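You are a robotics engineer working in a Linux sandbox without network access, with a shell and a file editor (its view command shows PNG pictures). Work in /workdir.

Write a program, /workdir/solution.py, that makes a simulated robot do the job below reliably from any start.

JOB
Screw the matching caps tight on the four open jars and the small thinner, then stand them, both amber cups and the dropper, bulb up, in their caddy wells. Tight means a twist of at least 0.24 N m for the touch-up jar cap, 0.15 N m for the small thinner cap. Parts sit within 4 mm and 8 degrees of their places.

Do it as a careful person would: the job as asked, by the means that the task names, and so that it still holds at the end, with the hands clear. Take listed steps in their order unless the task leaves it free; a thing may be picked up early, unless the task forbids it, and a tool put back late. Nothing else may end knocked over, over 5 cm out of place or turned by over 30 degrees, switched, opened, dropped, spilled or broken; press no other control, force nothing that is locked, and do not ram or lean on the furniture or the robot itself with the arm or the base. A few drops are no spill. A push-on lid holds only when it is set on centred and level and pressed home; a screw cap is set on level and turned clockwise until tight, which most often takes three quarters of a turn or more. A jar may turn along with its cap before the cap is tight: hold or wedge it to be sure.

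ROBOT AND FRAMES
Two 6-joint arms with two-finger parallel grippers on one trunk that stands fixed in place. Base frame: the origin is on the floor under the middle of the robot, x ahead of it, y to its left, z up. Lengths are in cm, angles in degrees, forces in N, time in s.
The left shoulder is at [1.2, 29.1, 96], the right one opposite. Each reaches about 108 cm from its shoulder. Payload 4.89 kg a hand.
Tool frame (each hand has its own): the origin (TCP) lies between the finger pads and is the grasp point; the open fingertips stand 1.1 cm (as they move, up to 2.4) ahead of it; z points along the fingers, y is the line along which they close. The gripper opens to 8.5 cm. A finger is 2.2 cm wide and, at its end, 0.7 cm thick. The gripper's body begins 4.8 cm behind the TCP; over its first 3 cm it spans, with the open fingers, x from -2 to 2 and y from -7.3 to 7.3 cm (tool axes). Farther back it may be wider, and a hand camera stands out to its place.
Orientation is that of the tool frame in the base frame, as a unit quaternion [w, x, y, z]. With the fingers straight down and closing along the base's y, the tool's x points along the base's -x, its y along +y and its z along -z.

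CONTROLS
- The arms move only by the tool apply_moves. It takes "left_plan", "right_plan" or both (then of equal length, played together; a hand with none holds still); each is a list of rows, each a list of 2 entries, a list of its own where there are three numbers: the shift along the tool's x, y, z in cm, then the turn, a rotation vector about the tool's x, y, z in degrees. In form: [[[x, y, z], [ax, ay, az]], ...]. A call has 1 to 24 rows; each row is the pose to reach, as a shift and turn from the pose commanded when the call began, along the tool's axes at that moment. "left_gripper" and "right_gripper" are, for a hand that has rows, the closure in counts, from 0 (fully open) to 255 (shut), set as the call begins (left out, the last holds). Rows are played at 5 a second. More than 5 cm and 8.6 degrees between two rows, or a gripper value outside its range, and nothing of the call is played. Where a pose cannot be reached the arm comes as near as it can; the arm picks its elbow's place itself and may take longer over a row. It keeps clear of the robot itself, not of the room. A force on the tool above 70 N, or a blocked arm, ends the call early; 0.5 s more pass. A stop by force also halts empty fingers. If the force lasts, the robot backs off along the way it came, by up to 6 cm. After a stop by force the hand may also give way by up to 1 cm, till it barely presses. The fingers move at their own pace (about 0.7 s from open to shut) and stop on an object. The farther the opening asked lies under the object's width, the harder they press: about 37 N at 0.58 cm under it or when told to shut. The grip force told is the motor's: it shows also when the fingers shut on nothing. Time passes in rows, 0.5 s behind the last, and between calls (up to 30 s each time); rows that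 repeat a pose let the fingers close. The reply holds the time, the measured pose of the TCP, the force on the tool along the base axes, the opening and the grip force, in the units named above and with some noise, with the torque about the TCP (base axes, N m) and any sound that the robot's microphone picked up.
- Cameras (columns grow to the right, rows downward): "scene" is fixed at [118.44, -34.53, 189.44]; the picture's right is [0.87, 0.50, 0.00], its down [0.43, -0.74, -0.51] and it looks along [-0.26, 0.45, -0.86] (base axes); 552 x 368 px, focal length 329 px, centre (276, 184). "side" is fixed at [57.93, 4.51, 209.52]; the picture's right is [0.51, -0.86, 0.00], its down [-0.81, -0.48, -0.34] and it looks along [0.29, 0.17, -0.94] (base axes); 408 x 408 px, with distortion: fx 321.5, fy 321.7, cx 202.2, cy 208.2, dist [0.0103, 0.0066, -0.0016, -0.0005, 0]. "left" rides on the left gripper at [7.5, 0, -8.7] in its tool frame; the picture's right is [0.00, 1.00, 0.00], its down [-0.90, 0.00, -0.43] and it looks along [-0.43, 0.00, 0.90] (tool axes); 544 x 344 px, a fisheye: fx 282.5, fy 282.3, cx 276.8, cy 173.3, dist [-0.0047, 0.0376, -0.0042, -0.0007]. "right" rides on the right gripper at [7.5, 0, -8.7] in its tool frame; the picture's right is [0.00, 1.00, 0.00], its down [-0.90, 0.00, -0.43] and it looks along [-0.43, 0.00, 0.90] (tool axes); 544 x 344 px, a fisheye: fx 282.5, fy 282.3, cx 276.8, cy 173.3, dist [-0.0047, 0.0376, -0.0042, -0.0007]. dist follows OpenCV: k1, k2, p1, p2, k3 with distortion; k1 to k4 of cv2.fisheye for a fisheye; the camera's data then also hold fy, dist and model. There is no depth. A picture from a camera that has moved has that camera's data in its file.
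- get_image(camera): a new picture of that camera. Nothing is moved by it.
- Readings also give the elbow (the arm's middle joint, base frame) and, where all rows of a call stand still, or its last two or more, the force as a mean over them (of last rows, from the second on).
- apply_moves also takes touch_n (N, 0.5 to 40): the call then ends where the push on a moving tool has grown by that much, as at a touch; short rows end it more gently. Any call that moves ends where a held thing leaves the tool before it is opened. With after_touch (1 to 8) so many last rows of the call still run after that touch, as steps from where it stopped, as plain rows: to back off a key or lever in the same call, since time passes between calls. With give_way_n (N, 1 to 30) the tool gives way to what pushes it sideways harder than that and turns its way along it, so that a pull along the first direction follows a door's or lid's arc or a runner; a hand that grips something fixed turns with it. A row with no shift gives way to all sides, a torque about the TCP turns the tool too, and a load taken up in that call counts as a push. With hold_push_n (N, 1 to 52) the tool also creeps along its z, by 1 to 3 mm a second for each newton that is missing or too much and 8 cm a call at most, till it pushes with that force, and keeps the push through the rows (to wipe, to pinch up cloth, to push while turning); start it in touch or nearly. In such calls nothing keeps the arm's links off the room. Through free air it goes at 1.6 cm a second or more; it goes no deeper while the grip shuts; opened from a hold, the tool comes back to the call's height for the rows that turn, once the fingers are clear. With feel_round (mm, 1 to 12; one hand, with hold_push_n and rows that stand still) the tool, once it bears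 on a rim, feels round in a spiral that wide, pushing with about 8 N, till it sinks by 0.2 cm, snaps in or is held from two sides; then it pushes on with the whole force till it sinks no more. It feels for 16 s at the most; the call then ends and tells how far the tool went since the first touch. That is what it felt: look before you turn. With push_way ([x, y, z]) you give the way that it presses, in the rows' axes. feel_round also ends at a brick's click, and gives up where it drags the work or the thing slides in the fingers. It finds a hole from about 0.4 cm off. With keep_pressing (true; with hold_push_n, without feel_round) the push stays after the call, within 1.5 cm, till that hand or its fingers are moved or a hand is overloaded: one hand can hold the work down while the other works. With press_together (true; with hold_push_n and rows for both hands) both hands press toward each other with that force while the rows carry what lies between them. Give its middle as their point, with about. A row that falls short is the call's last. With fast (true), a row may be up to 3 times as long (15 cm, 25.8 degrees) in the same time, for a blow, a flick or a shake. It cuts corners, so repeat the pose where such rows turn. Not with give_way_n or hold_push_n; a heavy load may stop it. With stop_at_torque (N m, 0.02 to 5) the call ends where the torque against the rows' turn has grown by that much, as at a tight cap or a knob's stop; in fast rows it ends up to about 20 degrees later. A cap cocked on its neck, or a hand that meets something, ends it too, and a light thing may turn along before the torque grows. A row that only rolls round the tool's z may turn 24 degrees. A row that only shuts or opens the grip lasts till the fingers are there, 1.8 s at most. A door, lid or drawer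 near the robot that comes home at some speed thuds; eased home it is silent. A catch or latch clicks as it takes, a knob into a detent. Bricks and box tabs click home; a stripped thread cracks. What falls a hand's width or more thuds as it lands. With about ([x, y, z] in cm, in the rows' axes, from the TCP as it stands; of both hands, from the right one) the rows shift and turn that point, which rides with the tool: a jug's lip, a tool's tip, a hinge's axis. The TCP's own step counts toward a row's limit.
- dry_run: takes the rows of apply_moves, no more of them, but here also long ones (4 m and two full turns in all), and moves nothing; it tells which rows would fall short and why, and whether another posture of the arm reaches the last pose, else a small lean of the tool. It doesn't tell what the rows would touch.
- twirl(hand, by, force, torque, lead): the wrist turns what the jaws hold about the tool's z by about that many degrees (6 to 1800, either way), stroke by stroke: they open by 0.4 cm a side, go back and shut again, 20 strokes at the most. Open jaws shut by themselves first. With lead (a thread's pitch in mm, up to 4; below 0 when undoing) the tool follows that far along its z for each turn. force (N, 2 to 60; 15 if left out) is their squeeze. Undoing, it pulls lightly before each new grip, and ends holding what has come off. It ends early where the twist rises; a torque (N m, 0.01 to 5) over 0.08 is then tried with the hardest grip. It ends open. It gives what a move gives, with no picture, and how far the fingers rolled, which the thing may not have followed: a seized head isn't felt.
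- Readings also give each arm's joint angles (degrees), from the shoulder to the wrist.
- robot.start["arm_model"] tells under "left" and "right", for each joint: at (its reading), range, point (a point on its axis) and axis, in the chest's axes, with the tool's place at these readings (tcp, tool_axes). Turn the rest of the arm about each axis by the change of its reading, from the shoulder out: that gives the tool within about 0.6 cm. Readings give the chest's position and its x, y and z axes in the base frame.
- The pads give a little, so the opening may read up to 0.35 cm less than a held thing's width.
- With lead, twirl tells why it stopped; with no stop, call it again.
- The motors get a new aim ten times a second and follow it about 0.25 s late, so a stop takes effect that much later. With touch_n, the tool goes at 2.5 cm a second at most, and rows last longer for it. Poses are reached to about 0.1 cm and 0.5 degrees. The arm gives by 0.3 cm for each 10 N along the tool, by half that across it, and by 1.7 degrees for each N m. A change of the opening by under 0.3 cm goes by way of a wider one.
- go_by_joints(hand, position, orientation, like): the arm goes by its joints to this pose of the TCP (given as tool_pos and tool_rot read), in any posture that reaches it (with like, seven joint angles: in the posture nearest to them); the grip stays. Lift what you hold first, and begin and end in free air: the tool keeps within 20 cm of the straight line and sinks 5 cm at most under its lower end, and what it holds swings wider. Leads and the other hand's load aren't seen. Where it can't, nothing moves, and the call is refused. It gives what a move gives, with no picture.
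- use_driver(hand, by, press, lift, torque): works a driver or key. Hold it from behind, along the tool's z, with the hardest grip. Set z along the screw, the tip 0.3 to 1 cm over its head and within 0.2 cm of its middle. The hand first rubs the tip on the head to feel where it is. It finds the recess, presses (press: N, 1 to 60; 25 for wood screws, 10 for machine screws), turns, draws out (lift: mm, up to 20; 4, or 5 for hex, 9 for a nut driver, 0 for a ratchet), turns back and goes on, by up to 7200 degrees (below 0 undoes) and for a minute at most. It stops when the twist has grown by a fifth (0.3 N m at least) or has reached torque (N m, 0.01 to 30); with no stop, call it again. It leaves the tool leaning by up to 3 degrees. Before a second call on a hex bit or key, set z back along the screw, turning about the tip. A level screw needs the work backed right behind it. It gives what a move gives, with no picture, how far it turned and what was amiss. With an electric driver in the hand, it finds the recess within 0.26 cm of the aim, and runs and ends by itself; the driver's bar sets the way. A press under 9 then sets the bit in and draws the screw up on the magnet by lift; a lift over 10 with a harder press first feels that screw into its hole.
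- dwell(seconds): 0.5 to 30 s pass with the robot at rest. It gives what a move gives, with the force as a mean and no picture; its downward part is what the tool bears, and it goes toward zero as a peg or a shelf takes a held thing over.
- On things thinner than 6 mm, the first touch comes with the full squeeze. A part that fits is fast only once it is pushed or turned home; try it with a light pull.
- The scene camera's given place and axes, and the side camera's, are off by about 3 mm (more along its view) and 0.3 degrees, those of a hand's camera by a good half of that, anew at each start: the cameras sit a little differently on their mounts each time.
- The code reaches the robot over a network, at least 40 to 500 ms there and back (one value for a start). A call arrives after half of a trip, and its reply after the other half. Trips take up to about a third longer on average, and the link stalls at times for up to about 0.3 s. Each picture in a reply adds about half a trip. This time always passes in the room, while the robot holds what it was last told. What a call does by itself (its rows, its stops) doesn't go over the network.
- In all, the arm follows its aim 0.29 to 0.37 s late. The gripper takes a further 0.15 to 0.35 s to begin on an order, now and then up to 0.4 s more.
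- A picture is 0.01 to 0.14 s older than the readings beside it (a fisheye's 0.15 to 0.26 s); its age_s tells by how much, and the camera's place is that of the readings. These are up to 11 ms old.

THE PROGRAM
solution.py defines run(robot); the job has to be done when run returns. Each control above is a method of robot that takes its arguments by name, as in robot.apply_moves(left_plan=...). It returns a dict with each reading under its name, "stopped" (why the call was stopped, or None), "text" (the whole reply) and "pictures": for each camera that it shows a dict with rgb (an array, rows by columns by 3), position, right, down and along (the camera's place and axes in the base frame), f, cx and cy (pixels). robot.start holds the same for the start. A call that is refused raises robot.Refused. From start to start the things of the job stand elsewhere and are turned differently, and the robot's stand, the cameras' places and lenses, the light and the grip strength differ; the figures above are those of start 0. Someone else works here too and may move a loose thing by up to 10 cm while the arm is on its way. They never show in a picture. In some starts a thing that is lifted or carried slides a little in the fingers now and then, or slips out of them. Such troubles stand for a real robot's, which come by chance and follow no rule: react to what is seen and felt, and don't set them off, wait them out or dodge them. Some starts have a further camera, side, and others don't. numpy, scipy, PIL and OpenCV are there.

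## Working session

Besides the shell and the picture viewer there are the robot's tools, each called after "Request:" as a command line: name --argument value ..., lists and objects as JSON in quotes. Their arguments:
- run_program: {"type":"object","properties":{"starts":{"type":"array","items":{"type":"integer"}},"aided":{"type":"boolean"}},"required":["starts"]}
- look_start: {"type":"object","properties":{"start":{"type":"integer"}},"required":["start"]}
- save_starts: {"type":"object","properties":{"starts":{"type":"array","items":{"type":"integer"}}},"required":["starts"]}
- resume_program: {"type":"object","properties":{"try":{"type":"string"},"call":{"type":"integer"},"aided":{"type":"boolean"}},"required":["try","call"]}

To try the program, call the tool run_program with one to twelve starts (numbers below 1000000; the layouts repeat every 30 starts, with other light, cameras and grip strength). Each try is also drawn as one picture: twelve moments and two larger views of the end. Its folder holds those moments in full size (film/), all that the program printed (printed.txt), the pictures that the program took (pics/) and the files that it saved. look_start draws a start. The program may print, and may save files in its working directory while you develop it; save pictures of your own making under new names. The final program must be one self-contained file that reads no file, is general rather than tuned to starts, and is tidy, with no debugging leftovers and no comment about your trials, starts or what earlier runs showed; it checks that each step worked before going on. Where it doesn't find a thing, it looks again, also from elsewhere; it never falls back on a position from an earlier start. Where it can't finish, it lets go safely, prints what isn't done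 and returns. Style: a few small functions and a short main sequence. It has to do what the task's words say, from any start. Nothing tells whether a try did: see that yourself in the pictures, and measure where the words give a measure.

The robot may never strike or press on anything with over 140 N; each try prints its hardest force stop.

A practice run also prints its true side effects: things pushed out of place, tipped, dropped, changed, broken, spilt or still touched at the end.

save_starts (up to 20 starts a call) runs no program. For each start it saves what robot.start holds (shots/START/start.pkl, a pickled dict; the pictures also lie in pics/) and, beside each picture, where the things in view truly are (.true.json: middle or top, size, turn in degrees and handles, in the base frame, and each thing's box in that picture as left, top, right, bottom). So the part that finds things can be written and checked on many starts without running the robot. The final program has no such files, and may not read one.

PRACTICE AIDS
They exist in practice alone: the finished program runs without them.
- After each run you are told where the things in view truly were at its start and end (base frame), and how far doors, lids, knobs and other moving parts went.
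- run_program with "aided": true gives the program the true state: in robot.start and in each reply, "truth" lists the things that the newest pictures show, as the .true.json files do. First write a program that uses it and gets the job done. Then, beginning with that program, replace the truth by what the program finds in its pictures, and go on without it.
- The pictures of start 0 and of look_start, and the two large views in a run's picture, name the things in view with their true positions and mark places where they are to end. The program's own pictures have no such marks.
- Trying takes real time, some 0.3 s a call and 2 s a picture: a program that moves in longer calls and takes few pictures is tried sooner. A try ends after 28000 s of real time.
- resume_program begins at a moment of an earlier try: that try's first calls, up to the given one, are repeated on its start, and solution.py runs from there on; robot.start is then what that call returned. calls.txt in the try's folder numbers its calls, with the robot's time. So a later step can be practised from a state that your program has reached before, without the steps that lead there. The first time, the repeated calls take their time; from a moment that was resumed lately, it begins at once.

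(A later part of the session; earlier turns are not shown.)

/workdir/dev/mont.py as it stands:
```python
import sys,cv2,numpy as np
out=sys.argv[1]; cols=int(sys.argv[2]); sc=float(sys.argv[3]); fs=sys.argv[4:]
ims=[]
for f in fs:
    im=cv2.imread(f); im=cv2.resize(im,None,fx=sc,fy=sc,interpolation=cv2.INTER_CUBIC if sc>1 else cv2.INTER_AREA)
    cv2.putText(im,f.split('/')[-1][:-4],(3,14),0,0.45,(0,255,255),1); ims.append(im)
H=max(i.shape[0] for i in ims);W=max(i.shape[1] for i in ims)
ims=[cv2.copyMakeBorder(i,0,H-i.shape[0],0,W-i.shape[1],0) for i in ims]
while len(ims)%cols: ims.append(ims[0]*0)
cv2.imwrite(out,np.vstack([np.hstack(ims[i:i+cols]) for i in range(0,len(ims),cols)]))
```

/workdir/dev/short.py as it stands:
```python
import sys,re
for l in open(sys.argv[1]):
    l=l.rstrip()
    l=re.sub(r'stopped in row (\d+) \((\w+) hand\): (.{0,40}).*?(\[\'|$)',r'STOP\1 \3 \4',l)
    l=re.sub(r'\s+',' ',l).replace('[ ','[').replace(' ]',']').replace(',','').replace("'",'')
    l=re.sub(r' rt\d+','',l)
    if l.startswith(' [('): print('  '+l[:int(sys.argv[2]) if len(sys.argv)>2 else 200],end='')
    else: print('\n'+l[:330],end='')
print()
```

View /workdir/runs/008_start28/film.png

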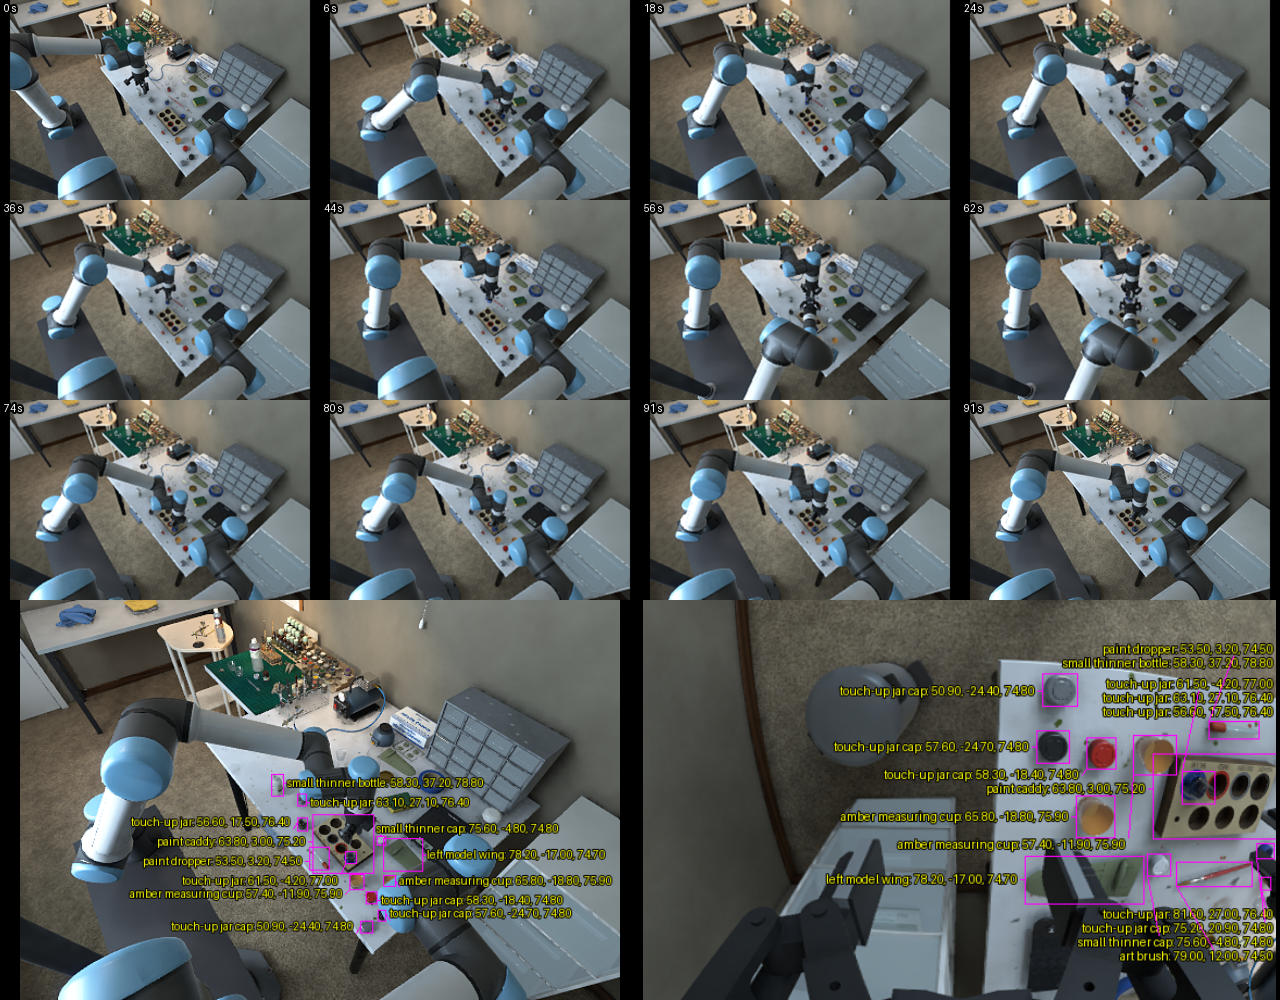

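```bash
cd /workdir; f(){ python dev/short.py runs/008_start$1/log.txt | sed 's/go e\[[^]]*\]//; s/(t caddy [^)]*)//; s/the force on the tool changed by as much//' | cut -c1-260; }; f 28 | tail -24; echo; f 118 | sed -n '9,200p'
```

```text
 t60.0 right p[65.43 7.2 93.67 50.19 80.12] F[3.7 -1.4 0.0] M[0.04 0.08 0.18] w3.27 g41.6   [ (-up jar [66.1 8.1 93.7] -36.0 0)]
 t61.5 right p[65.33 7.29 93.66 50.06 80.14] F[-0.1 -0.8 -0.1] M[-0.02 0.01 -0.01] w6.49 g0.1   [ (-up jar [66.2 8.1 93.7] -35.0 0)]
 t61.5 left p[66.02 7.99 97.96 35.75 -0.25] F[0.1 1.3 -0.6] M[-0.05 -0.04 0.01] w2.55 g42.2   [ (-up jar [66.2 8.1 93.7] -35.0 0)]
 t62.7 right p[60.5 1.21 95.08 49.98 80.17] F[0.7 -0.4 0.8] M[-0.02 0.02 0.01] w6.49 g0.0   [ (-up jar [66.2 8.1 93.7] -35.0 0)]
 t65.9 right p[54.98 -34.91 101.99 0.23 0.23] F[0.0 -0.1 0.6] M[0.03 -0.01 -0.02] w6.49 g0.1   [ (-up jar [66.2 8.1 93.7] -35.0 0)]
 t68.7 left p[60.99 -4.1 87.35 -80.1 -0.01] F[0.5 0.1 -0.6] M[0.02 0.0 -0.03] w2.55 g41.6   [ (-up jar [61.0 -4.4 83.1] -151.0 0)]
 t70.0 left p[61.36 -4.11 82.6 -80.02 -0.01] F[-0.2 0.7 0.0] M[-0.02 -0.01 -0.04] w2.55 g42.4   [ (-up jar [61.4 -4.3 78.3] -151.0 0)]
 t71.0 left p[61.67 -4.21 83.28 -80.02 -0.01] F[0.2 -0.3 0.5] M[-0.02 0.01 -0.01] w2.55 g41.6   [ (-up jar [61.7 -4.5 79.0] -151.0 0)]
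 t72.5 left p[61.65 -4.21 82.9 -80.02 -0.01] F[-0.2 -0.3 0.2] M[0.0 0.02 0.03] w2.55 g41.9 STOP4     [ (-up jar [61.7 -4.5 78.6] -151.0 0)]
 t73.9 left p[61.69 -4.24 82.92 -80.02 -0.1] F[-1.8 0.8 -0.1] M[0.09 0.09 -0.01] w2.55 g41.6   [ (-up jar [61.7 -4.5 78.6] -151.0 1)]
 t74.9 left p[61.69 -4.23 83.31 -80.02 -0.01] F[0.4 -0.1 -0.5] M[0.02 0.0 -0.01] w2.55 g41.6   [ (-up jar [61.7 -4.5 79.1] -151.0 0)]
 t75.9 left p[61.55 -4.28 83.33 -80.02 -0.01] F[-0.7 -0.2 -0.7] M[-0.03 -0.02 0.02] w2.55 g41.3   [ (-up jar [61.6 -4.5 79.0] -151.0 0)]
 t77.4 left p[61.59 -4.19 82.76 -80.02 -0.01] F[0.5 0.8 0.8] M[0.05 0.03 0.02] w2.55 g42.1 STOP5     [ (-up jar [61.6 -4.4 78.5] -151.0 0)]
 t78.8 left p[61.6 -4.19 82.76 -80.02 -0.01] F[0.0 0.2 0.3] M[0.04 0.02 0.01] w2.55 g41.8   [ (-up jar [61.6 -4.4 78.5] -151.0 0)]
 t79.8 left p[61.39 -4.24 83.35 -80.02 -0.01] F[-0.3 -0.2 -0.2] M[0.02 0.01 -0.01] w2.55 g41.4   [ (-up jar [61.4 -4.5 79.1] -151.0 0)]
 t80.8 left p[61.49 -4.29 83.34 -80.02 -0.01] F[0.0 0.1 0.3] M[0.03 -0.01 0.0] w2.55 g42.0   [ (-up jar [61.5 -4.5 79.1] -151.0 0)]
 t81.8 left p[61.54 -4.23 83.32 -80.02 -0.01] F[0.1 -0.8 -0.6] M[0.0 0.0 0.0] w2.55 g41.3   [ (-up jar [61.6 -4.5 79.0] -151.0 0)]
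 t83.4 left p[61.45 -4.19 82.73 -80.02 -0.1] F[0.0 0.9 -0.9] M[0.04 -0.01 0.0] w2.55 g41.9 STOP5     [ (-up jar [61.5 -4.4 78.5] -151.0 0)]
 t84.8 left p[61.54 -4.23 82.77 -80.02 -0.26] F[-0.4 2.0 0.4] M[0.12 0.01 0.03] w2.55 g41.7   [ (-up jar [61.5 -4.4 78.5] -151.0 0)]
 t85.8 left p[61.36 -4.22 83.33 -80.02 0.63] F[-0.3 0.0 -0.6] M[-0.01 0.01 -0.02] w2.55 g42.1   [ (-up jar [61.4 -4.5 79.1] -151.0 1)]
 t87.2 left p[61.49 -4.28 83.08 -80.02 0.47] F[0.8 0.7 0.8] M[0.01 -0.01 0.01] w2.55 g41.7 STOP4     [ (-up jar [61.5 -4.6 78.8] -151.0 1)]
 t88.6 left p[61.48 -4.29 83.08 -80.02 0.63] F[0.9 0.6 0.7] M[0.0 -0.01 0.03] w2.55 g41.8   [ (-up jar [61.5 -4.6 78.8] -151.0 1)]
 t89.9 left p[61.52 -4.24 83.08 -80.02 0.63] F[-0.2 0.2 -0.2] M[0.01 0.01 -0.02] w4.35 g0.1   [ (-up jar [61.5 -4.2 77.0] -150.0 0)]
 t91.1 left p[61.3 -4.18 91.82 -80.02 -0.26] F[0.0 0.6 -0.8] M[-0.01 0.02 -0.03] w4.35 g0.0   [ (-up jar [61.5 -4.2 77.0] -150.0 0)]

 t13.9 left p[71.6 17.83 88.01 139.87 -0.] F[-0.8 0.7 0.2] M[0.01 -0.01 0.0] w3.33 g25.1   [(-up jar [71.8 17.5 76.4] -12.0 0) (jar cap [71.6 17.8 86.0] 57.0 0)]
== offset 0.15
 t15.3 left p[71.94 17.62 82.43 139.87 -0.] F[0.0 -0.1 -0.7] M[-0.01 -0.03 0.0] w3.33 g24.6   [(-up jar [71.8 17.5 76.4] -12.0 0) (jar cap [72.0 17.6 80.5] 57.0 0)]
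 t16.5 left p[71.99 17.56 82.55 139.87 -0.] F[0.1 -0.2 0.6] M[-0.03 0.02 0.0] w3.33 g24.4   [(-up jar [71.8 17.5 76.4] -12.0 0) (jar cap [72.0 17.5 80.6] 57.0 0)]
 t17.6 left p[71.95 17.42 82.46 139.87 -0.] F[0.4 0.0 -0.6] M[0.02 0.02 0.01] w3.33 g24.9   [(-up jar [71.8 17.5 76.4] -12.0 0) (jar cap [72.0 17.4 80.5] 57.0 0)]
 t19.7 left p[71.87 17.28 81.68 139.87 -0.] F[0.1 0.4 0.8] M[0.03 0.0 -0.01] w3.33 g24.8 STOP7     [(-up jar [71.8 17.5 76.4] -12.0 0) (jar cap [71.9 17.2 79.7] 57.0 0)]
 t21.4 left p[71.87 17.28 81.68 139.87 -0.] F[0.5 0.6 0.9] M[0.0 0.02 0.03] w3.33 g25.2   [(-up jar [71.8 17.5 76.4] -12.0 0) (jar cap [71.9 17.2 79.7] 57.0 0)]
 t23.4 left p[71.9 17.26 81.65 139.87 -0.03] F[-0.3 0.3 9.4] M[0.14 0.05 0.0] w3.33 g24.5   [(-up jar [71.8 17.5 76.4] -12.0 0) (jar cap [71.9 17.2 79.7] 57.0 1)]
 t24.5 left p[71.91 17.59 83.52 139.87 -0.] F[0.9 -0.5 -0.2] M[-0.01 0.0 -0.04] w3.33 g24.8   [(-up jar [71.8 17.5 76.4] -12.0 0) (jar cap [72.0 17.6 81.6] 57.0 1)]
== offset 0.25
 t26.2 left p[72.04 17.65 81.95 139.87 -0.] F[0.0 0.0 -0.3] M[0.01 0.0 0.0] w3.33 g24.7   [(-up jar [71.8 17.5 76.4] -12.0 0) (jar cap [72.1 17.6 80.0] 57.0 1)]
 t27.4 left p[71.97 17.42 82.54 139.87 -0.] F[-0.1 0.0 -0.2] M[0.01 0.01 -0.03] w3.33 g24.6   [(-up jar [71.8 17.5 76.4] -12.0 0) (jar cap [72.0 17.4 80.6] 57.0 1)]
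 t28.5 left p[72.03 17.58 82.54 139.87 -0.] F[0.1 0.0 -0.4] M[-0.03 -0.01 0.04] w3.33 g24.9   [(-up jar [71.8 17.5 76.4] -12.0 0) (jar cap [72.1 17.5 80.6] 57.0 1)]
 t30.7 left p[72.06 17.46 81.68 139.87 -0.04] F[0.0 0.3 0.6] M[-0.01 0.02 -0.02] w3.33 g24.7 STOP7     [(-up jar [71.8 17.5 76.4] -12.0 0) (jar cap [72.1 17.4 79.7] 57.0 1)]
 t32.3 left p[72.06 17.46 81.68 139.87 -0.] F[0.2 -0.5 -0.2] M[-0.03 0.0 -0.03] w3.33 g24.2   [(-up jar [71.8 17.5 76.4] -12.0 0) (jar cap [72.1 17.4 79.7] 57.0 1)]
 t34.3 left p[72.13 17.41 81.66 139.87 -0.04] F[-1.8 -0.1 10.0] M[-0.04 0.11 0.03] w3.33 g24.7   [(-up jar [71.8 17.5 76.4] -13.0 0) (jar cap [72.2 17.4 79.7] 57.0 1)]
 t35.5 left p[72.03 17.36 83.44 140.38 -0.04] F[-0.4 0.9 0.5] M[-0.03 -0.03 -0.03] w3.33 g24.7   [(-up jar [71.8 17.5 76.4] -13.0 0) (jar cap [72.1 17.4 81.5] 57.0 1)]
== offset 0.35
 t36.6 left p[72.07 17.41 81.94 140.38 -0.04] F[-0.1 0.1 -0.1] M[-0.02 -0.02 0.05] w3.33 g24.3   [(-up jar [71.8 17.5 76.4] -13.0 0) (jar cap [72.1 17.4 79.9] 57.0 1)]
 t37.8 left p[72.19 17.59 82.44 140.38 -0.04] F[-0.2 -0.8 -0.3] M[0.0 0.02 0.02] w3.33 g24.9   [(-up jar [71.8 17.5 76.4] -13.0 0) (jar cap [72.2 17.5 80.5] 57.0 1)]
 t39.0 left p[72.15 17.43 82.53 140.38 -0.04] F[-1.0 0.9 -0.1] M[0.0 -0.02 0.02] w3.33 g25.0   [(-up jar [71.8 17.5 76.4] -13.0 0) (jar cap [72.2 17.4 80.6] 57.0 1)]
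 t41.2 left p[72.13 17.49 81.68 140.38 -0.04] F[-0.7 -1.1 0.4] M[0.0 -0.03 -0.03] w3.33 g23.8 STOP7     [(-up jar [71.8 17.5 76.4] -13.0 0) (jar cap [72.2 17.5 79.7] 57.0 1)]
 t42.8 left p[72.12 17.48 81.69 140.38 -0.04] F[-0.6 0.7 0.6] M[0.01 0.02 -0.05] w3.33 g24.3   [(-up jar [71.8 17.5 76.4] -13.0 0) (jar cap [72.2 17.5 79.7] 57.0 1)]
 t44.8 left p[72.18 17.46 81.64 140.38 -0.04] F[-1.6 0.9 9.2] M[0.0 0.13 0.0] w3.33 g24.7   [(-up jar [71.9 17.5 76.4] -13.0 0) (jar cap [72.2 17.4 79.7] 57.0 1)]
 t46.0 left p[72.15 17.71 83.47 139.87 -0.04] F[-0.6 0.0 0.4] M[0.02 0.01 0.0] w3.33 g24.1   [(-up jar [71.9 17.5 76.4] -13.0 0) (jar cap [72.2 17.7 81.5] 57.0 1)]
== offset 0.45
 t47.1 left p[72.3 17.63 82.04 139.87 -0.04] F[-0.9 -0.7 0.0] M[0.0 -0.05 0.01] w3.33 g24.5   [(-up jar [71.9 17.5 76.4] -13.0 0) (jar cap [72.3 17.6 80.1] 57.0 1)]
 t48.4 left p[72.4 17.45 82.55 139.87 -0.04] F[-0.2 -0.2 0.3] M[0.0 -0.01 -0.02] w3.33 g24.1   [(-up jar [71.9 17.5 76.4] -13.0 0) (jar cap [72.4 17.4 80.6] 57.0 1)]
 t49.6 left p[72.4 17.46 82.56 139.87 -0.04] F[-0.7 0.1 -0.3] M[0.0 0.01 0.0] w3.33 g25.4   [(-up jar [71.9 17.5 76.4] -13.0 0) (jar cap [72.4 17.4 80.6] 57.0 1)]
 t51.8 left p[72.37 17.42 81.67 139.87 -0.04] F[-0.6 0.4 0.0] M[-0.01 -0.02 0.03] w3.33 g24.5 STOP7     [(-up jar [71.9 17.5 76.4] -13.0 0) (jar cap [72.4 17.4 79.7] 57.0 1)]
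 t53.4 left p[72.37 17.42 81.67 139.87 -0.04] F[-0.9 -0.3 -1.2] M[0.0 0.02 0.04] w3.33 g24.3   [(-up jar [71.9 17.5 76.4] -13.0 0) (jar cap [72.4 17.4 79.7] 57.0 1)]
 t55.4 left p[72.4 17.42 81.65 139.87 0.03] F[-0.6 -0.7 10.0] M[-0.03 0.16 -0.03] w3.33 g24.2   [(-up jar [71.9 17.5 76.4] -13.0 0) (jar cap [72.4 17.4 79.7] 57.0 1)]
 t56.6 left p[72.08 17.75 83.57 139.87 -0.04] F[0.1 0.1 0.3] M[-0.01 0.0 0.04] w3.33 g24.1   [(-up jar [71.9 17.5 76.4] -13.0 0) (jar cap [72.1 17.7 81.6] 57.0 1)]
== offset 0.6
 t57.8 left p[72.29 17.74 82.03 139.87 -0.04] F[-0.9 1.0 0.0] M[-0.02 -0.02 -0.01] w3.33 g24.9   [(-up jar [71.9 17.5 76.4] -13.0 0) (jar cap [72.3 17.7 80.1] 57.0 1)]
 t58.9 left p[72.58 17.41 82.46 139.87 -0.04] F[-0.4 0.0 -0.6] M[-0.04 0.0 -0.01] w3.33 g24.7   [(-up jar [71.9 17.5 76.4] -13.0 0) (jar cap [72.6 17.4 80.5] 57.0 1)]
 t60.1 left p[72.55 17.48 82.46 139.87 -0.04] F[0.6 -0.4 -0.6] M[-0.01 0.02 -0.03] w3.33 g24.8   [(-up jar [71.9 17.5 76.4] -13.0 0) (jar cap [72.6 17.5 80.5] 57.0 1)]
 t62.3 left p[72.53 17.41 81.66 139.87 -0.04] F[-1.0 -0.6 0.3] M[-0.01 0.0 -0.01] w3.33 g24.7 STOP7     [(-up jar [71.9 17.5 76.4] -13.0 0) (jar cap [72.6 17.4 79.7] 57.0 1)]
 t63.9 left p[72.52 17.41 81.66 139.87 -0.04] F[0.6 -0.3 0.8] M[0.0 -0.01 0.01] w3.33 g25.0   [(-up jar [71.9 17.5 76.4] -13.0 0) (jar cap [72.6 17.4 79.7] 57.0 1)]
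 t65.9 left p[72.58 17.38 81.64 139.87 0.03] F[-2.6 -0.2 9.6] M[0.03 0.16 -0.05] w3.33 g24.1   [(-up jar [71.9 17.5 76.4] -13.0 0) (jar cap [72.6 17.3 79.7] 57.0 1)]
 t67.0 left p[72.45 17.59 83.48 139.87 -0.04] F[0.0 -0.6 -0.3] M[0.03 0.01 -0.01] w3.33 g24.7   [(-up jar [71.9 17.5 76.4] -13.0 0) (jar cap [72.5 17.6 81.5] 57.0 1)]
 t68.2 left p[72.29 17.46 82.11 139.87 -0.04] F[0.1 -0.1 0.7] M[0.03 0.0 -0.03] w3.33 g24.9   [(-up jar [71.9 17.5 76.4] -13.0 0) (jar cap [72.3 17.4 80.1] 57.0 1)]
 t70.0 left p[72.36 17.57 81.66 139.87 -0.04] F[-0.4 0.1 1.4] M[0.02 0.04 0.01] w3.33 g24.5 STOP5     [(-up jar [71.9 17.5 76.4] -13.0 0) (jar cap [72.4 17.5 79.7] 57.0 1)]
 t71.6 left p[72.36 17.57 81.66 139.87 -0.04] F[0.4 0.5 -0.1] M[-0.04 0.0 0.02] w3.33 g24.4   [(-up jar [71.9 17.5 76.4] -13.0 0) (jar cap [72.4 17.5 79.7] 57.0 1)]
 t88.3 left p[71.97 17.97 80.7 139.87 -0.29] F[-1.1 0.7 1.2] M[-0.01 0.02 -0.02] w3.33 g24.5 STOP3 it sank and bears again or is held from [the left tool went since the first touch: [-0.41 0.42 -0.96]]   [(-up jar [72.0 17.9 76.4] -13.0 1) (jar cap [72.0 17.9 
 t90.3 left p[72.1 17.93 80.61 39.99 -0.25] F[0.0 0.9 14.4] M[-0.05 0.11 0.04] w3.33 g25.0   [(-up jar [72.1 17.9 76.4] -21.0 1) (jar cap [72.1 17.9 78.6] -43.0 1)]
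 t92.4 left p[72.09 17.92 80.52 -60. -0.3] F[-0.2 -0.7 13.5] M[0.09 0.14 0.06] w3.33 g24.5   [(-up jar [72.1 17.9 76.4] -23.0 0) (jar cap [72.1 18.0 78.6] -143.0 1)]
 t94.4 left p[72.03 17.95 80.43 -159.83 -0.56] F[-2.2 -0.7 15.0] M[0.02 0.11 0.04] w3.33 g24.9   [(-up jar [72.1 17.9 76.4] -24.0 0) (jar cap [72.1 17.9 78.5] 117.0 0)]
 t96.5 left p[72.03 17.95 80.44 -159.96 -0.45] F[-0.3 0.3 -0.2] M[0.0 0.01 -0.02] w4.96 g0.1   [(-up jar [72.1 17.9 76.4] -24.0 0) (jar cap [72.1 17.9 78.5] 117.0 0)]
```

```bash
cd /workdir; f(){ python dev/short.py runs/008_start$1/log.txt 400| sed 's/go e\[[^]]*\]//; s/(t caddy [^)]*)//; s/the force on the tool changed by as much//' | cut -c1-300; }; f 58 | sed -n '9,27p'; echo; f 148 | sed -n '11,200p'; grep twirl runs/008_start148/log.txt | cut -c100-700; python dev/mont.py /tmp/m.png 3 1 $(ls runs/008_start88/pics/*.png | sort | sed -n '5,20p')
```

```text
 t14.9 left p[58.38 37.16 91.36 174.27 0.23] F[0.6 -0.2 1.2] M[-0.01 -0.03 0.02] w2.98 g40.6   [ ( bottle [58.3 37.2 78.8] 125.0 0) (ner cap [58.3 37.2 89.7] 97.0 0)]
 t16.4 left p[58.1 37.53 86.12 174.61 0.11] F[-0.3 0.3 1.2] M[-0.02 -0.03 -0.01] w2.98 g40.5   [ ( bottle [58.3 37.2 78.8] 125.0 0) (ner cap [58.0 37.6 84.4] 97.0 0)]
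 t17.4 left p[58.38 37.14 86.51 174.73 0.11] F[-0.7 0.2 -0.2] M[0.0 -0.01 -0.01] w2.98 g41.3   [ ( bottle [58.3 37.2 78.8] 125.0 0) (ner cap [58.3 37.1 84.8] 97.0 0)]
 t18.4 left p[58.37 37.15 86.38 174.73 0.11] F[0.6 -0.2 0.1] M[0.0 0.0 -0.01] w2.98 g41.0   [ ( bottle [58.3 37.2 78.8] 125.0 0) (ner cap [58.3 37.2 84.7] 97.0 0)]
 t19.9 left p[58.46 36.99 86.05 174.73 0.11] F[1.1 0.0 1.2] M[-0.01 -0.01 0.0] w2.98 g40.6 STOP4     [ ( bottle [58.3 37.2 78.8] 125.0 0) (ner cap [58.4 37.0 84.4] 97.0 0)]
 t21.2 left p[58.46 36.99 86.05 174.73 0.11] F[0.0 0.0 0.8] M[-0.01 0.05 0.02] w2.98 g41.3   [ ( bottle [58.3 37.2 78.8] 125.0 0) (ner cap [58.4 37.0 84.4] 97.0 0)]
 t23.2 left p[58.45 37.04 86.02 64.68 0.55] F[-0.4 0.5 12.0] M[0.14 -0.11 0.06] w2.98 g40.9   [ ( bottle [58.8 37.3 78.8] 54.0 0) (ner cap [58.5 37.2 84.4] -13.0 1)]
 t25.2 left p[58.51 36.97 86.04 -45.28 0.53] F[0.5 -0.7 12.0] M[-0.17 0.05 0.05] w2.98 g40.3   [ ( bottle [58.6 36.5 78.8] -29.0 0) (ner cap [58.6 36.9 84.4] -123.0 1)]
 t27.2 left p[58.5 36.99 86.04 -155.29 0.11] F[-0.6 -1.1 11.7] M[0.05 0.17 0.05] w2.98 g40.8   [ ( bottle [58.1 37.1 78.8] -120.0 0) (ner cap [58.4 36.9 84.4] 127.0 0)]
 t28.9 left p[58.49 36.99 86.06 -155.51 0.14] F[0.2 -0.5 -0.7] M[-0.03 -0.03 0.03] w4.36 g0.0   [ ( bottle [58.1 37.1 78.8] -120.0 0) (ner cap [58.6 36.8 83.8] 122.0 35)]
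 t33.1 left p[58.4 36.99 85.5 174.73 -0.11] F[-0.2 0.8 0.0] M[0.0 -0.01 0.0] w4.36 g0.1   [ ( bottle [58.1 37.1 78.8] -120.0 0) (ner cap [58.6 36.8 83.8] 122.0 35)]
 t35.4 left p[58.39 37. 85.52 174.73 -0.11] F[-0.4 0.5 0.5] M[-0.03 0.0 0.0] w3.34 g41.5   [ ( bottle [58.1 37.2 78.8] -120.0 1) (ner cap [58.6 37.0 83.8] 122.0 34)]
 t36.7 left p[58.56 37.05 85.45 114.91 0.25] F[-0.7 0.3 10.3] M[0.1 0.0 0.04] w3.34 g40.8   [ ( bottle [58.6 37.5 78.8] -177.0 0) (ner cap [58.6 36.9 83.7] 62.0 35)]
 t38.1 left p[58.6 37.03 85.44 54.61 0.4] F[-0.1 0.6 11.1] M[0.08 -0.11 0.02] w3.34 g41.3   [ ( bottle [59.0 37.2 78.8] 125.0 0) (ner cap [58.5 36.9 83.7] 2.0 35)]
 t39.5 left p[58.62 37.02 85.45 -5.27 0.45] F[-0.2 0.4 11.8] M[-0.09 -0.07 0.08] w3.34 g40.9   [ ( bottle [59.0 36.7 78.8] 66.0 0) (ner cap [58.4 37.0 83.7] -58.0 35)]
 t40.9 left p[58.61 37.04 85.45 -65.25 0.39] F[-0.7 -0.8 13.1] M[-0.09 0.02 0.07] w3.34 g40.8   [ ( bottle [58.5 36.6 78.8] 7.0 0) (ner cap [58.6 37.2 83.7] -119.0 35)]
 t42.2 left p[58.54 37.04 85.46 -125.23 0.06] F[-0.3 -0.7 12.1] M[-0.05 0.1 0.07] w3.34 g40.6   [ ( bottle [58.1 36.9 78.8] -51.0 0) (ner cap [58.7 37.2 83.7] -178.0 34)]
 t43.8 left p[58.63 36.86 100.32 -125.38 -0.] F[-0.6 0.2 -0.3] M[-0.02 0.0 0.0] w3.34 g40.7   [ ( bottle [57.8 37.0 78.8] -54.0 0) (ner cap [58.8 37.0 98.6] -178.0 35)]
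 t47.2 left p[65.8 7.86 100.52 39.62 0.04] F[0.3 0.2 -0.2] M[0.0 0.0 0.03] w3.34 g40.6   [ ( bottle [57.8 37.0 78.8] -54.0 0) (ner cap [65.6 7.7 98.8] -14.0 35)]

 t14.3 left p[71.75 17.52 82.06 0.34 0.11] F[-0.8 -0.3 0.0] M[-0.01 0.0 0.01] w3.29 g29.9   [(-up jar [71.8 17.5 76.4] -12.0 0) (jar cap [71.6 17.5 80.3] -83.0 0)]
 t16.0 left p[71.74 17.52 81.51 0.34 0.11] F[-0.1 0.3 0.4] M[0.02 0.0 0.02] w3.29 g29.6 STOP5     [(-up jar [71.8 17.5 76.4] -12.0 0) (jar cap [71.6 17.5 79.7] -83.0 0)]
 t17.4 left p[71.75 17.52 81.51 0.34 0.11] F[-0.5 -0.2 0.5] M[0.01 -0.01 0.01] w3.29 g29.7   [(-up jar [71.8 17.5 76.4] -12.0 0) (jar cap [71.6 17.5 79.7] -83.0 0)]
 t18.9 left p[71.85 17.54 81.46 0.34 0.46] F[-0.6 0.3 8.5] M[0.02 -0.12 0.02] w3.29 g29.6   [(-up jar [71.8 17.5 76.4] -13.0 1) (jar cap [71.7 17.5 79.7] -83.0 1)]
twirl t49.5 left p[71.8 17.6 80.49 0. 0.11] F[0.1 0.5 -0.4] M[0.03 -0.01 -0.04] w5.04 g0.2 [fingers rolled: 360.0 strokes: 4]   [(-up jar [71.7 17.6 76.4] 104.0 0) (jar cap [71.7 17.6 78.7] -83.0 0)]
twirl t80.5 left p[71.85 17.6 80.55 -0.11 -0.] F[-0.7 0.0 0.1] M[-0.03 0.03 0.0] w5.04 g0.1 [fingers rolled: 360.0 strokes: 4]   [(-up jar [71.7 17.6 76.4] 112.0 0) (jar cap [71.7 17.6 78.6] -82.0 0)]
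twirl t111.9 left p[71.84 17.57 80.58 -0.34 -0.12] F[0.8 0.2 0.7] M[0.0 -0.01 0.01] w5.04 g0.1 [fingers rolled: 360.0 strokes: 4]   [(-up jar [71.8 17.6 76.4] 121.0 0) (jar cap [71.8 17.6 78.6] -82.0 0)]
 t113.1 left p[71.78 17.48 88.52 -0.34 -0.12] F[-0.6 -0.4 -0.4] M[0.01 0.03 0.0] w5.04 g0.0   [(-up jar [71.8 17.6 76.4] 121.0 0) (jar cap [71.8 17.6 78.6] -82.0 0)]
4 g0.2  ['fingers rolled: 360.0', 'strokes: 4']
g0.1  ['fingers rolled: 360.0', 'strokes: 4']
 g0.1  ['fingers rolled: 360.0', 'strokes: 4']
```

View /tmp/m.png

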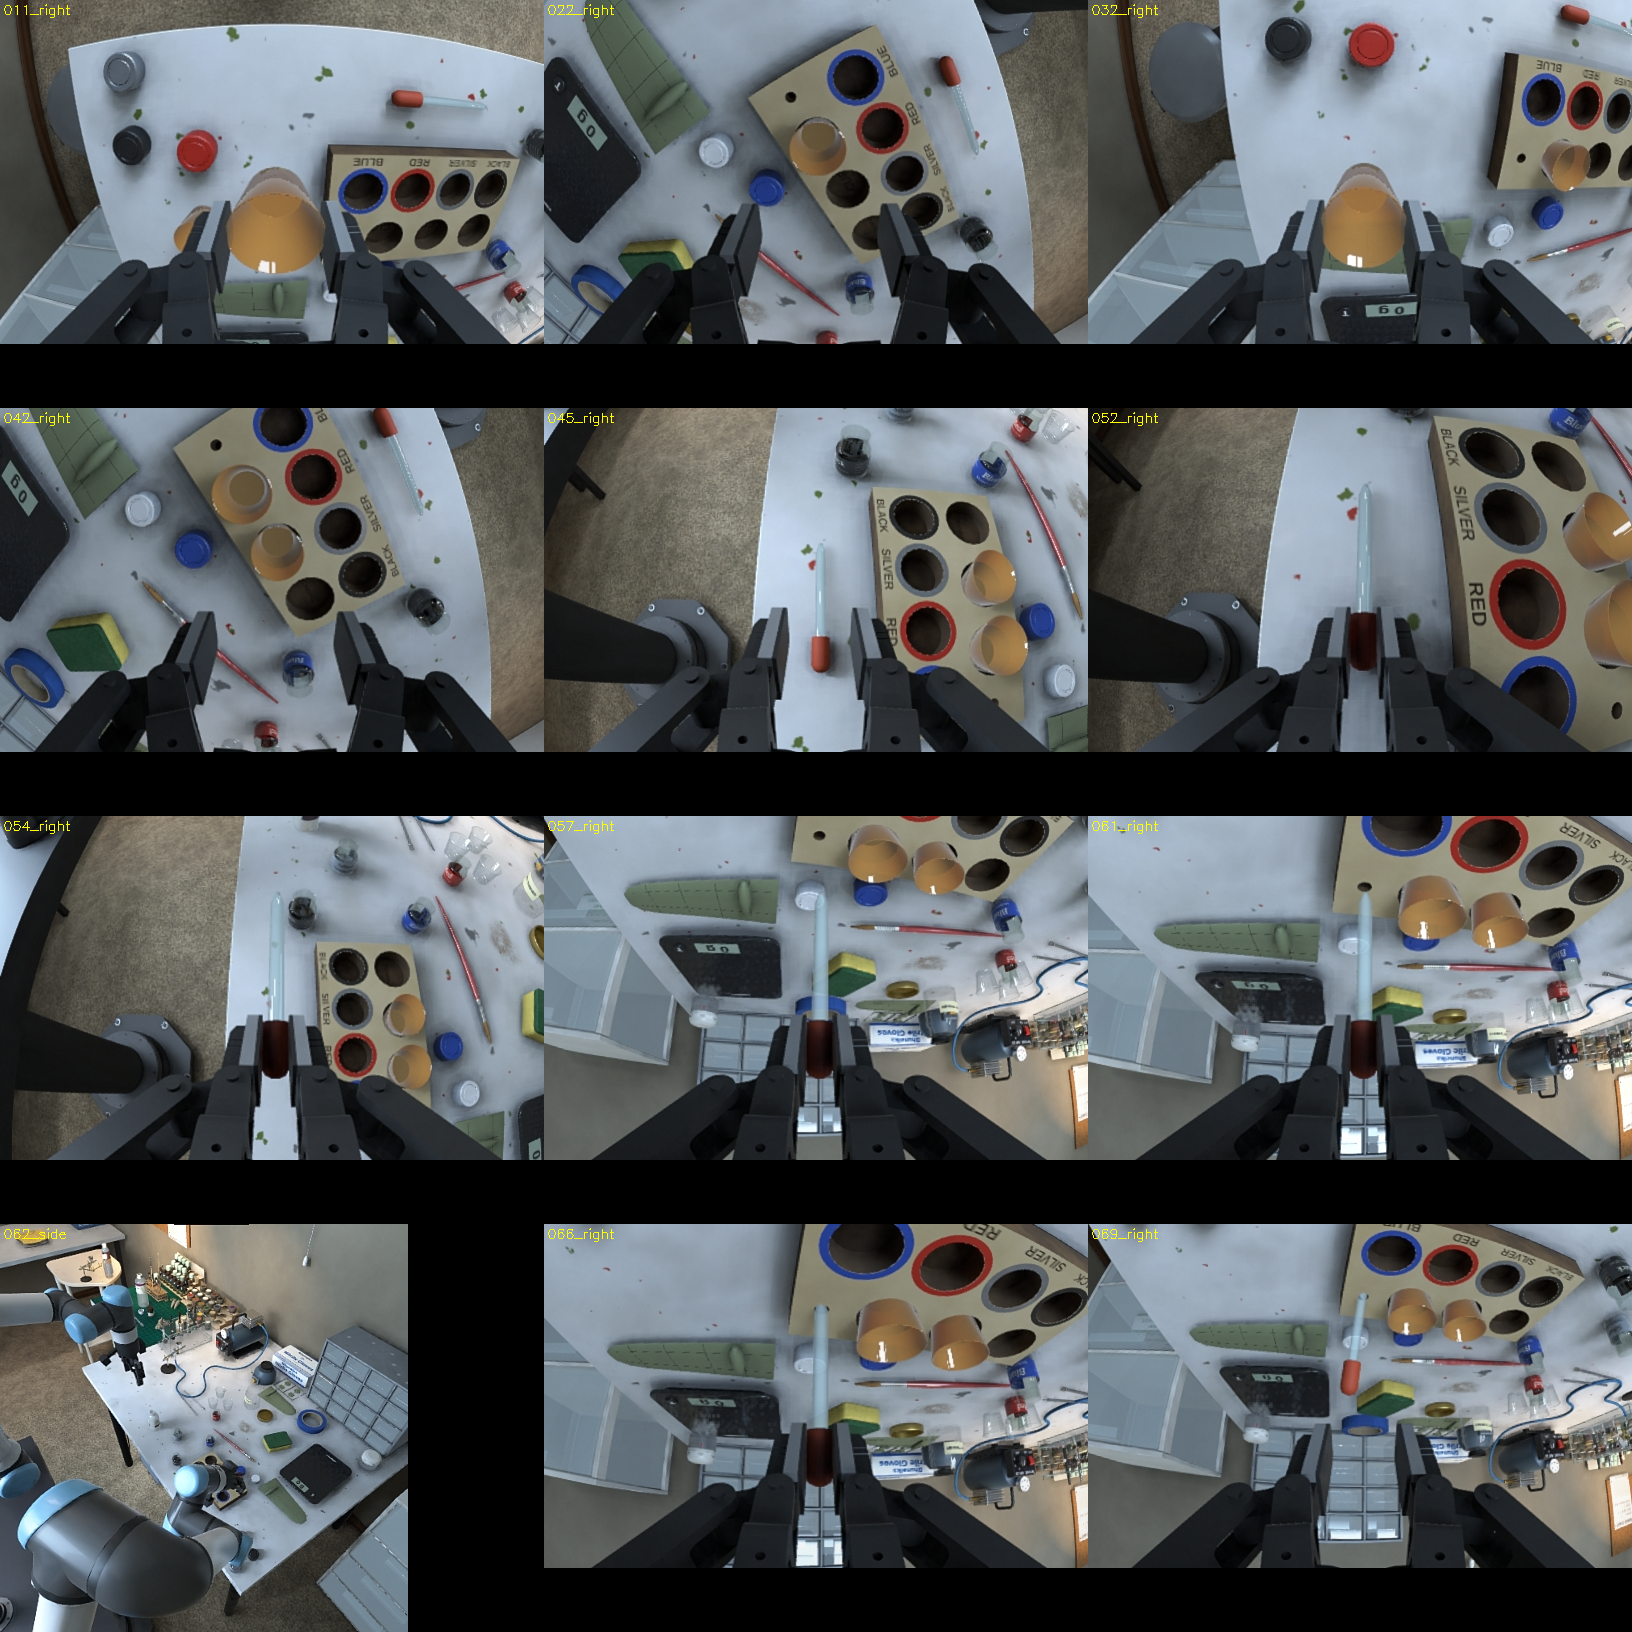

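```bash
cd /workdir; f(){ python dev/short.py runs/008_start$1/log.txt 600| sed 's/go e\[[^]]*\]//; s/(t caddy [^)]*)//; s/the force on the tool changed by as much//' ; }; f 88 | sed -n '6,33p' | sed 's/(dropper[^)]*)//' | cut -c1-230 | awk 'NR%1==0' | grep -v "^$" | sed -n '2,4p;8,12p;18,19p;24,28p'; f 88 | sed -n '37,60p' | sed 's/(ing cup[^)]*)//g' | cut -c1-230; sed -n '/t4[0-9]/p;/t5[0-9]/p' <(f 58) | cut -c1-200 | sed -n '5,14p'
```

```text
 t8.0 right p[57.33 -11.83 78.65 0. -0.] F[0.0 -0.9 -0.2] M[-0.04 0.0 0.01] w6.02 g0.0   [ (ing cup [57.4 -11.9 75.9] 173.0 0) (ing cup [65.8 -18.8 75.9] -8.0 0) ]
 t10.1 right p[57.34 -11.83 78.58 0. -0.] F[0.3 0.2 -0.2] M[0.02 0.0 0.0] w4.2 g9.2   [ (ing cup [57.4 -11.8 75.9] 173.0 0) (ing cup [65.8 -18.8 75.9] -8.0 0) ]
 t11.4 right p[57.35 -11.7 88.17 0. 0.11] F[-0.4 0.1 0.5] M[-0.01 0.0 -0.01] w4.2 g9.5   [ (ing cup [57.4 -11.7 85.5] 173.0 0) (ing cup [65.8 -18.8 75.9] -8.0 0) ]
 t17.0 right p[66.53 -1.21 81.95 59.9 0.1] F[0.1 -0.4 0.1] M[0.02 0.01 0.04] w4.2 g8.6   [ (ing cup [66.6 -1.2 79.3] -127.0 0) (ing cup [65.8 -18.8 75.9] -8.0 0) ]
 t20.9 right p[66.53 -1.11 79.16 59.9 0.1] F[0.2 0.2 1.1] M[-0.03 -0.02 -0.03] w4.2 g9.2 STOP16     [ (ing cup [66.5 -1.1 76.5] -127.0 0) (ing cup [65.8 -18.8 75.9] -8.0 0) ]
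 t22.4 right p[66.52 -1.11 79.16 59.9 0.1] F[0.4 0.8 0.1] M[0.01 0.0 0.0] w4.2 g9.2   [ (ing cup [66.5 -1.1 76.5] -127.0 0) (ing cup [65.8 -18.8 75.9] -8.0 0) ]
 t23.8 right p[66.62 -1.09 79.16 59.9 0.1] F[0.4 0.8 -0.2] M[0.01 -0.02 0.01] w5.52 g0.1   [ (ing cup [66.6 -1.1 76.5] -127.0 0) (ing cup [65.8 -18.8 75.9] -8.0 0) ]
 t25.2 right p[66.35 -1.2 89.93 59.9 0.2] F[0.1 -0.5 -0.1] M[-0.01 0.07 -0.03] w5.52 g0.1   [ (ing cup [66.6 -1.1 76.5] -127.0 0) (ing cup [65.8 -18.8 75.9] -8.0 0) ]
 t33.9 right p[65.84 -18.65 78.88 0.23 0.23] F[-1.5 -0.2 3.2] M[-0.02 0.01 -0.01] w3.73 g37.5 [heard: crack]   [ (ing cup [66.6 -1.1 76.5] -127.0 0) (ing cup [65.8 -18.6 75.9] -8.0 0) ]
 t35.3 right p[65.88 -18.86 88.03 0.23 0.23] F[0.3 0.0 0.2] M[0.02 0.0 0.0] w3.73 g37.1   [ (ing cup [66.6 -1.1 76.5] -127.0 0) (ing cup [65.8 -18.9 85.1] -8.0 0) ]
 t44.9 right p[66.77 4.2 79.49 60.1 0.06] F[1.0 0.4 0.6] M[0.04 -0.03 0.0] w3.67 g36.3   [ (ing cup [66.6 -1.1 76.5] -127.0 0) (ing cup [66.7 4.2 76.5] 58.0 1) ]
 t46.3 right p[66.77 4.2 79.49 60.1 0.06] F[0.0 0.4 -0.5] M[-0.01 -0.01 0.01] w5.52 g0.2   [ (ing cup [66.6 -1.1 76.5] -127.0 0) (ing cup [66.7 4.2 76.5] 58.0 0) ]
 t47.7 right p[66.84 4.17 89.87 60.1 0.] F[0.7 -0.1 0.1] M[0.01 0.01 -0.01] w5.52 g0.1   [ (ing cup [66.6 -1.1 76.5] -127.0 0) (ing cup [66.7 4.2 76.5] 58.0 0) ]
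 t52.8 right p[53.47 -1.62 84.52 -89.94 -44.72] F[-0.4 -0.3 0.0] M[0.01 -0.03 0.02] w2.92 g0.0   [ (ing cup [66.6 -1.1 76.5] -127.0 0) (ing cup [66.7 4.2 76.5] 58.0 0) ]
 t54.4 right p[53.43 -1.65 77.55 -89.76 -44.79] F[-0.8 -0.5 -0.1] M[-0.01 -0.01 -0.04] w2.92 g0.0   [ (ing cup [66.6 -1.1 76.5] -127.0 0) (ing cup [66.7 4.2 76.5] 58.0 0) ]
 t59.8 right p[53.49 -1.64 76.61 -89.91 -44.64] F[-0.9 0.3 1.2] M[0.0 -0.02 0.0] w1.26 g39.9   [   (dropper [53.5 3.2 74.6] -5.0 88)]
tip [5.5366461 -0.04 8.80347943]
 t61.7 right p[53.55 -1.4 92.56 -90.01 -44.9] F[0.0 0.1 -0.5] M[-0.01 0.04 0.01] w1.26 g39.3   [   (dropper [53.6 3.4 90.5] -5.0 88)]
 t66.5 right p[64.64 -5.66 92.56 10.21 43.13] F[-0.6 -0.3 -0.1] M[-0.02 0.05 -0.02] w1.26 g39.8   [   (dropper [66.5 -5.3 87.7] 33.0 1)]
 t68.0 right p[64.76 -5.52 87.34 10.2 42.98] F[0.4 0.4 1.1] M[-0.01 -0.01 0.0] w1.26 g39.8   [   (dropper [66.6 -5.2 82.5] 33.0 1)]
 t69.0 right p[64.64 -5.8 87.45 10.2 42.98] F[-0.3 0.7 -0.2] M[0.03 0.0 0.01] w1.26 g39.7   [   (dropper [66.5 -5.4 82.6] 33.0 1)]
 t70.0 right p[64.64 -5.79 87.33 10.2 42.98] F[-0.3 0.0 -0.2] M[-0.01 -0.01 -0.02] w1.26 g40.2   [   (dropper [66.5 -5.4 82.4] 33.0 1)]
 t73.5 right p[64.57 -5.85 86.11 10.1 43.13] F[1.4 -0.6 0.7] M[0.01 -0.07 -0.01] w1.26 g40.3 STOP10     [   (dropper [66.4 -5.5 81.2] 33.0 0)]
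 t74.9 right p[64.57 -5.85 86.12 10.1 43.13] F[0.2 1.0 0.7] M[-0.01 -0.09 0.01] w1.26 g39.4   [   (dropper [66.4 -5.5 81.2] 33.0 0)]
 t76.6 right p[64.52 -5.88 86.13 10.1 43.13] F[0.0 -0.7 0.4] M[0.0 0.04 -0.01] w2.93 g0.1   [   (dropper [67.3 -5.8 79.8] 23.0 12)]
 t77.8 right p[59.23 -6.65 91.95 10.25 43.24] F[-0.3 0.0 0.4] M[0.02 -0.02 0.01] w2.93 g0.0   [   (dropper [67.3 -5.8 79.8] 23.0 12)]
 t48.1 left p[65.95 8.02 101.07 39.52 0.04] F[-0.4 0.0 0.6] M[-0.01 0.01 0.0] w3.34 g41.0   [ ( bottle [57.8 37.0 78.8] -54.0 0) (ner cap [65.8 7.9 99.3] -14.0 35)]
 t51.3 right p[60.36 1.36 95.44 49.94 79.65] F[0.4 0.0 -0.6] M[-0.01 0.02 -0.02] w6.53 g0.1   [ ( bottle [57.8 37.0 78.8] -54.0 0) (ner cap [65.8 7.9 99.3] -14.0 35)]
 t53.2 right p[65.29 7.24 94.06 50.05 79.9] F[0.9 0.0 0.1] M[0.03 0.0 0.02] w6.53 g0.1   [ ( bottle [57.8 37.0 78.8] -54.0 0) (ner cap [65.8 7.9 99.3] -14.0 35)]
 t54.2 right p[65.38 7.29 94.26 49.97 79.93] F[-0.4 0.8 0.4] M[0.02 0.01 0.01] w6.53 g0.2   [ ( bottle [57.8 37.0 78.8] -54.0 0) (ner cap [65.8 7.9 99.3] -14.0 35)]
 t56.5 right p[65.39 7.25 94.26 49.97 79.93] F[-1.0 0.7 -0.6] M[0.02 -0.05 0.0] w0.0 g32.9   [ ( bottle [57.8 37.0 78.8] -54.0 0) (ner cap [65.8 7.9 99.3] -13.0 35)]
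 t56.5 left p[65.95 8.01 101.06 39.52 0.04] F[0.8 -0.5 -0.1] M[-0.02 0.01 0.02] w3.34 g40.7   [ ( bottle [57.8 37.0 78.8] -54.0 0) (ner cap [65.8 7.9 99.3] -13.0 35)]
 t58.1 right p[65.39 7.25 94.26 49.97 79.93] F[0.2 1.0 -0.4] M[0.01 -0.01 0.01] w0.0 g32.6   [ ( bottle [57.8 37.0 78.8] -54.0 0) (ner cap [65.8 7.9 99.3] -13.0 35)]
 t58.1 left p[65.95 8.02 101.06 39.52 0.04] F[-0.3 -0.2 0.6] M[0.0 0.0 -0.01] w3.34 g40.8   [ ( bottle [57.8 37.0 78.8] -54.0 0) (ner cap [65.8 7.9 99.3] -13.0 35)]
 t59.9 left p[65.95 8.01 101.06 35.75 0.04] F[0.3 0.2 -0.2] M[0.01 0.02 0.01] w3.34 g41.0   [ ( bottle [57.8 37.0 78.8] -54.0 0) (ner cap [65.8 7.9 99.3] -17.0 35)]
 t59.9 right p[65.39 7.25 94.26 49.97 79.93] F[0.4 0.1 0.9] M[-0.01 -0.03 0.01] w0.0 g32.2   [ ( bottle [57.8 37.0 78.8] -54.0 0) (ner cap [65.8 7.9 99.3] -17.0 35)]
```

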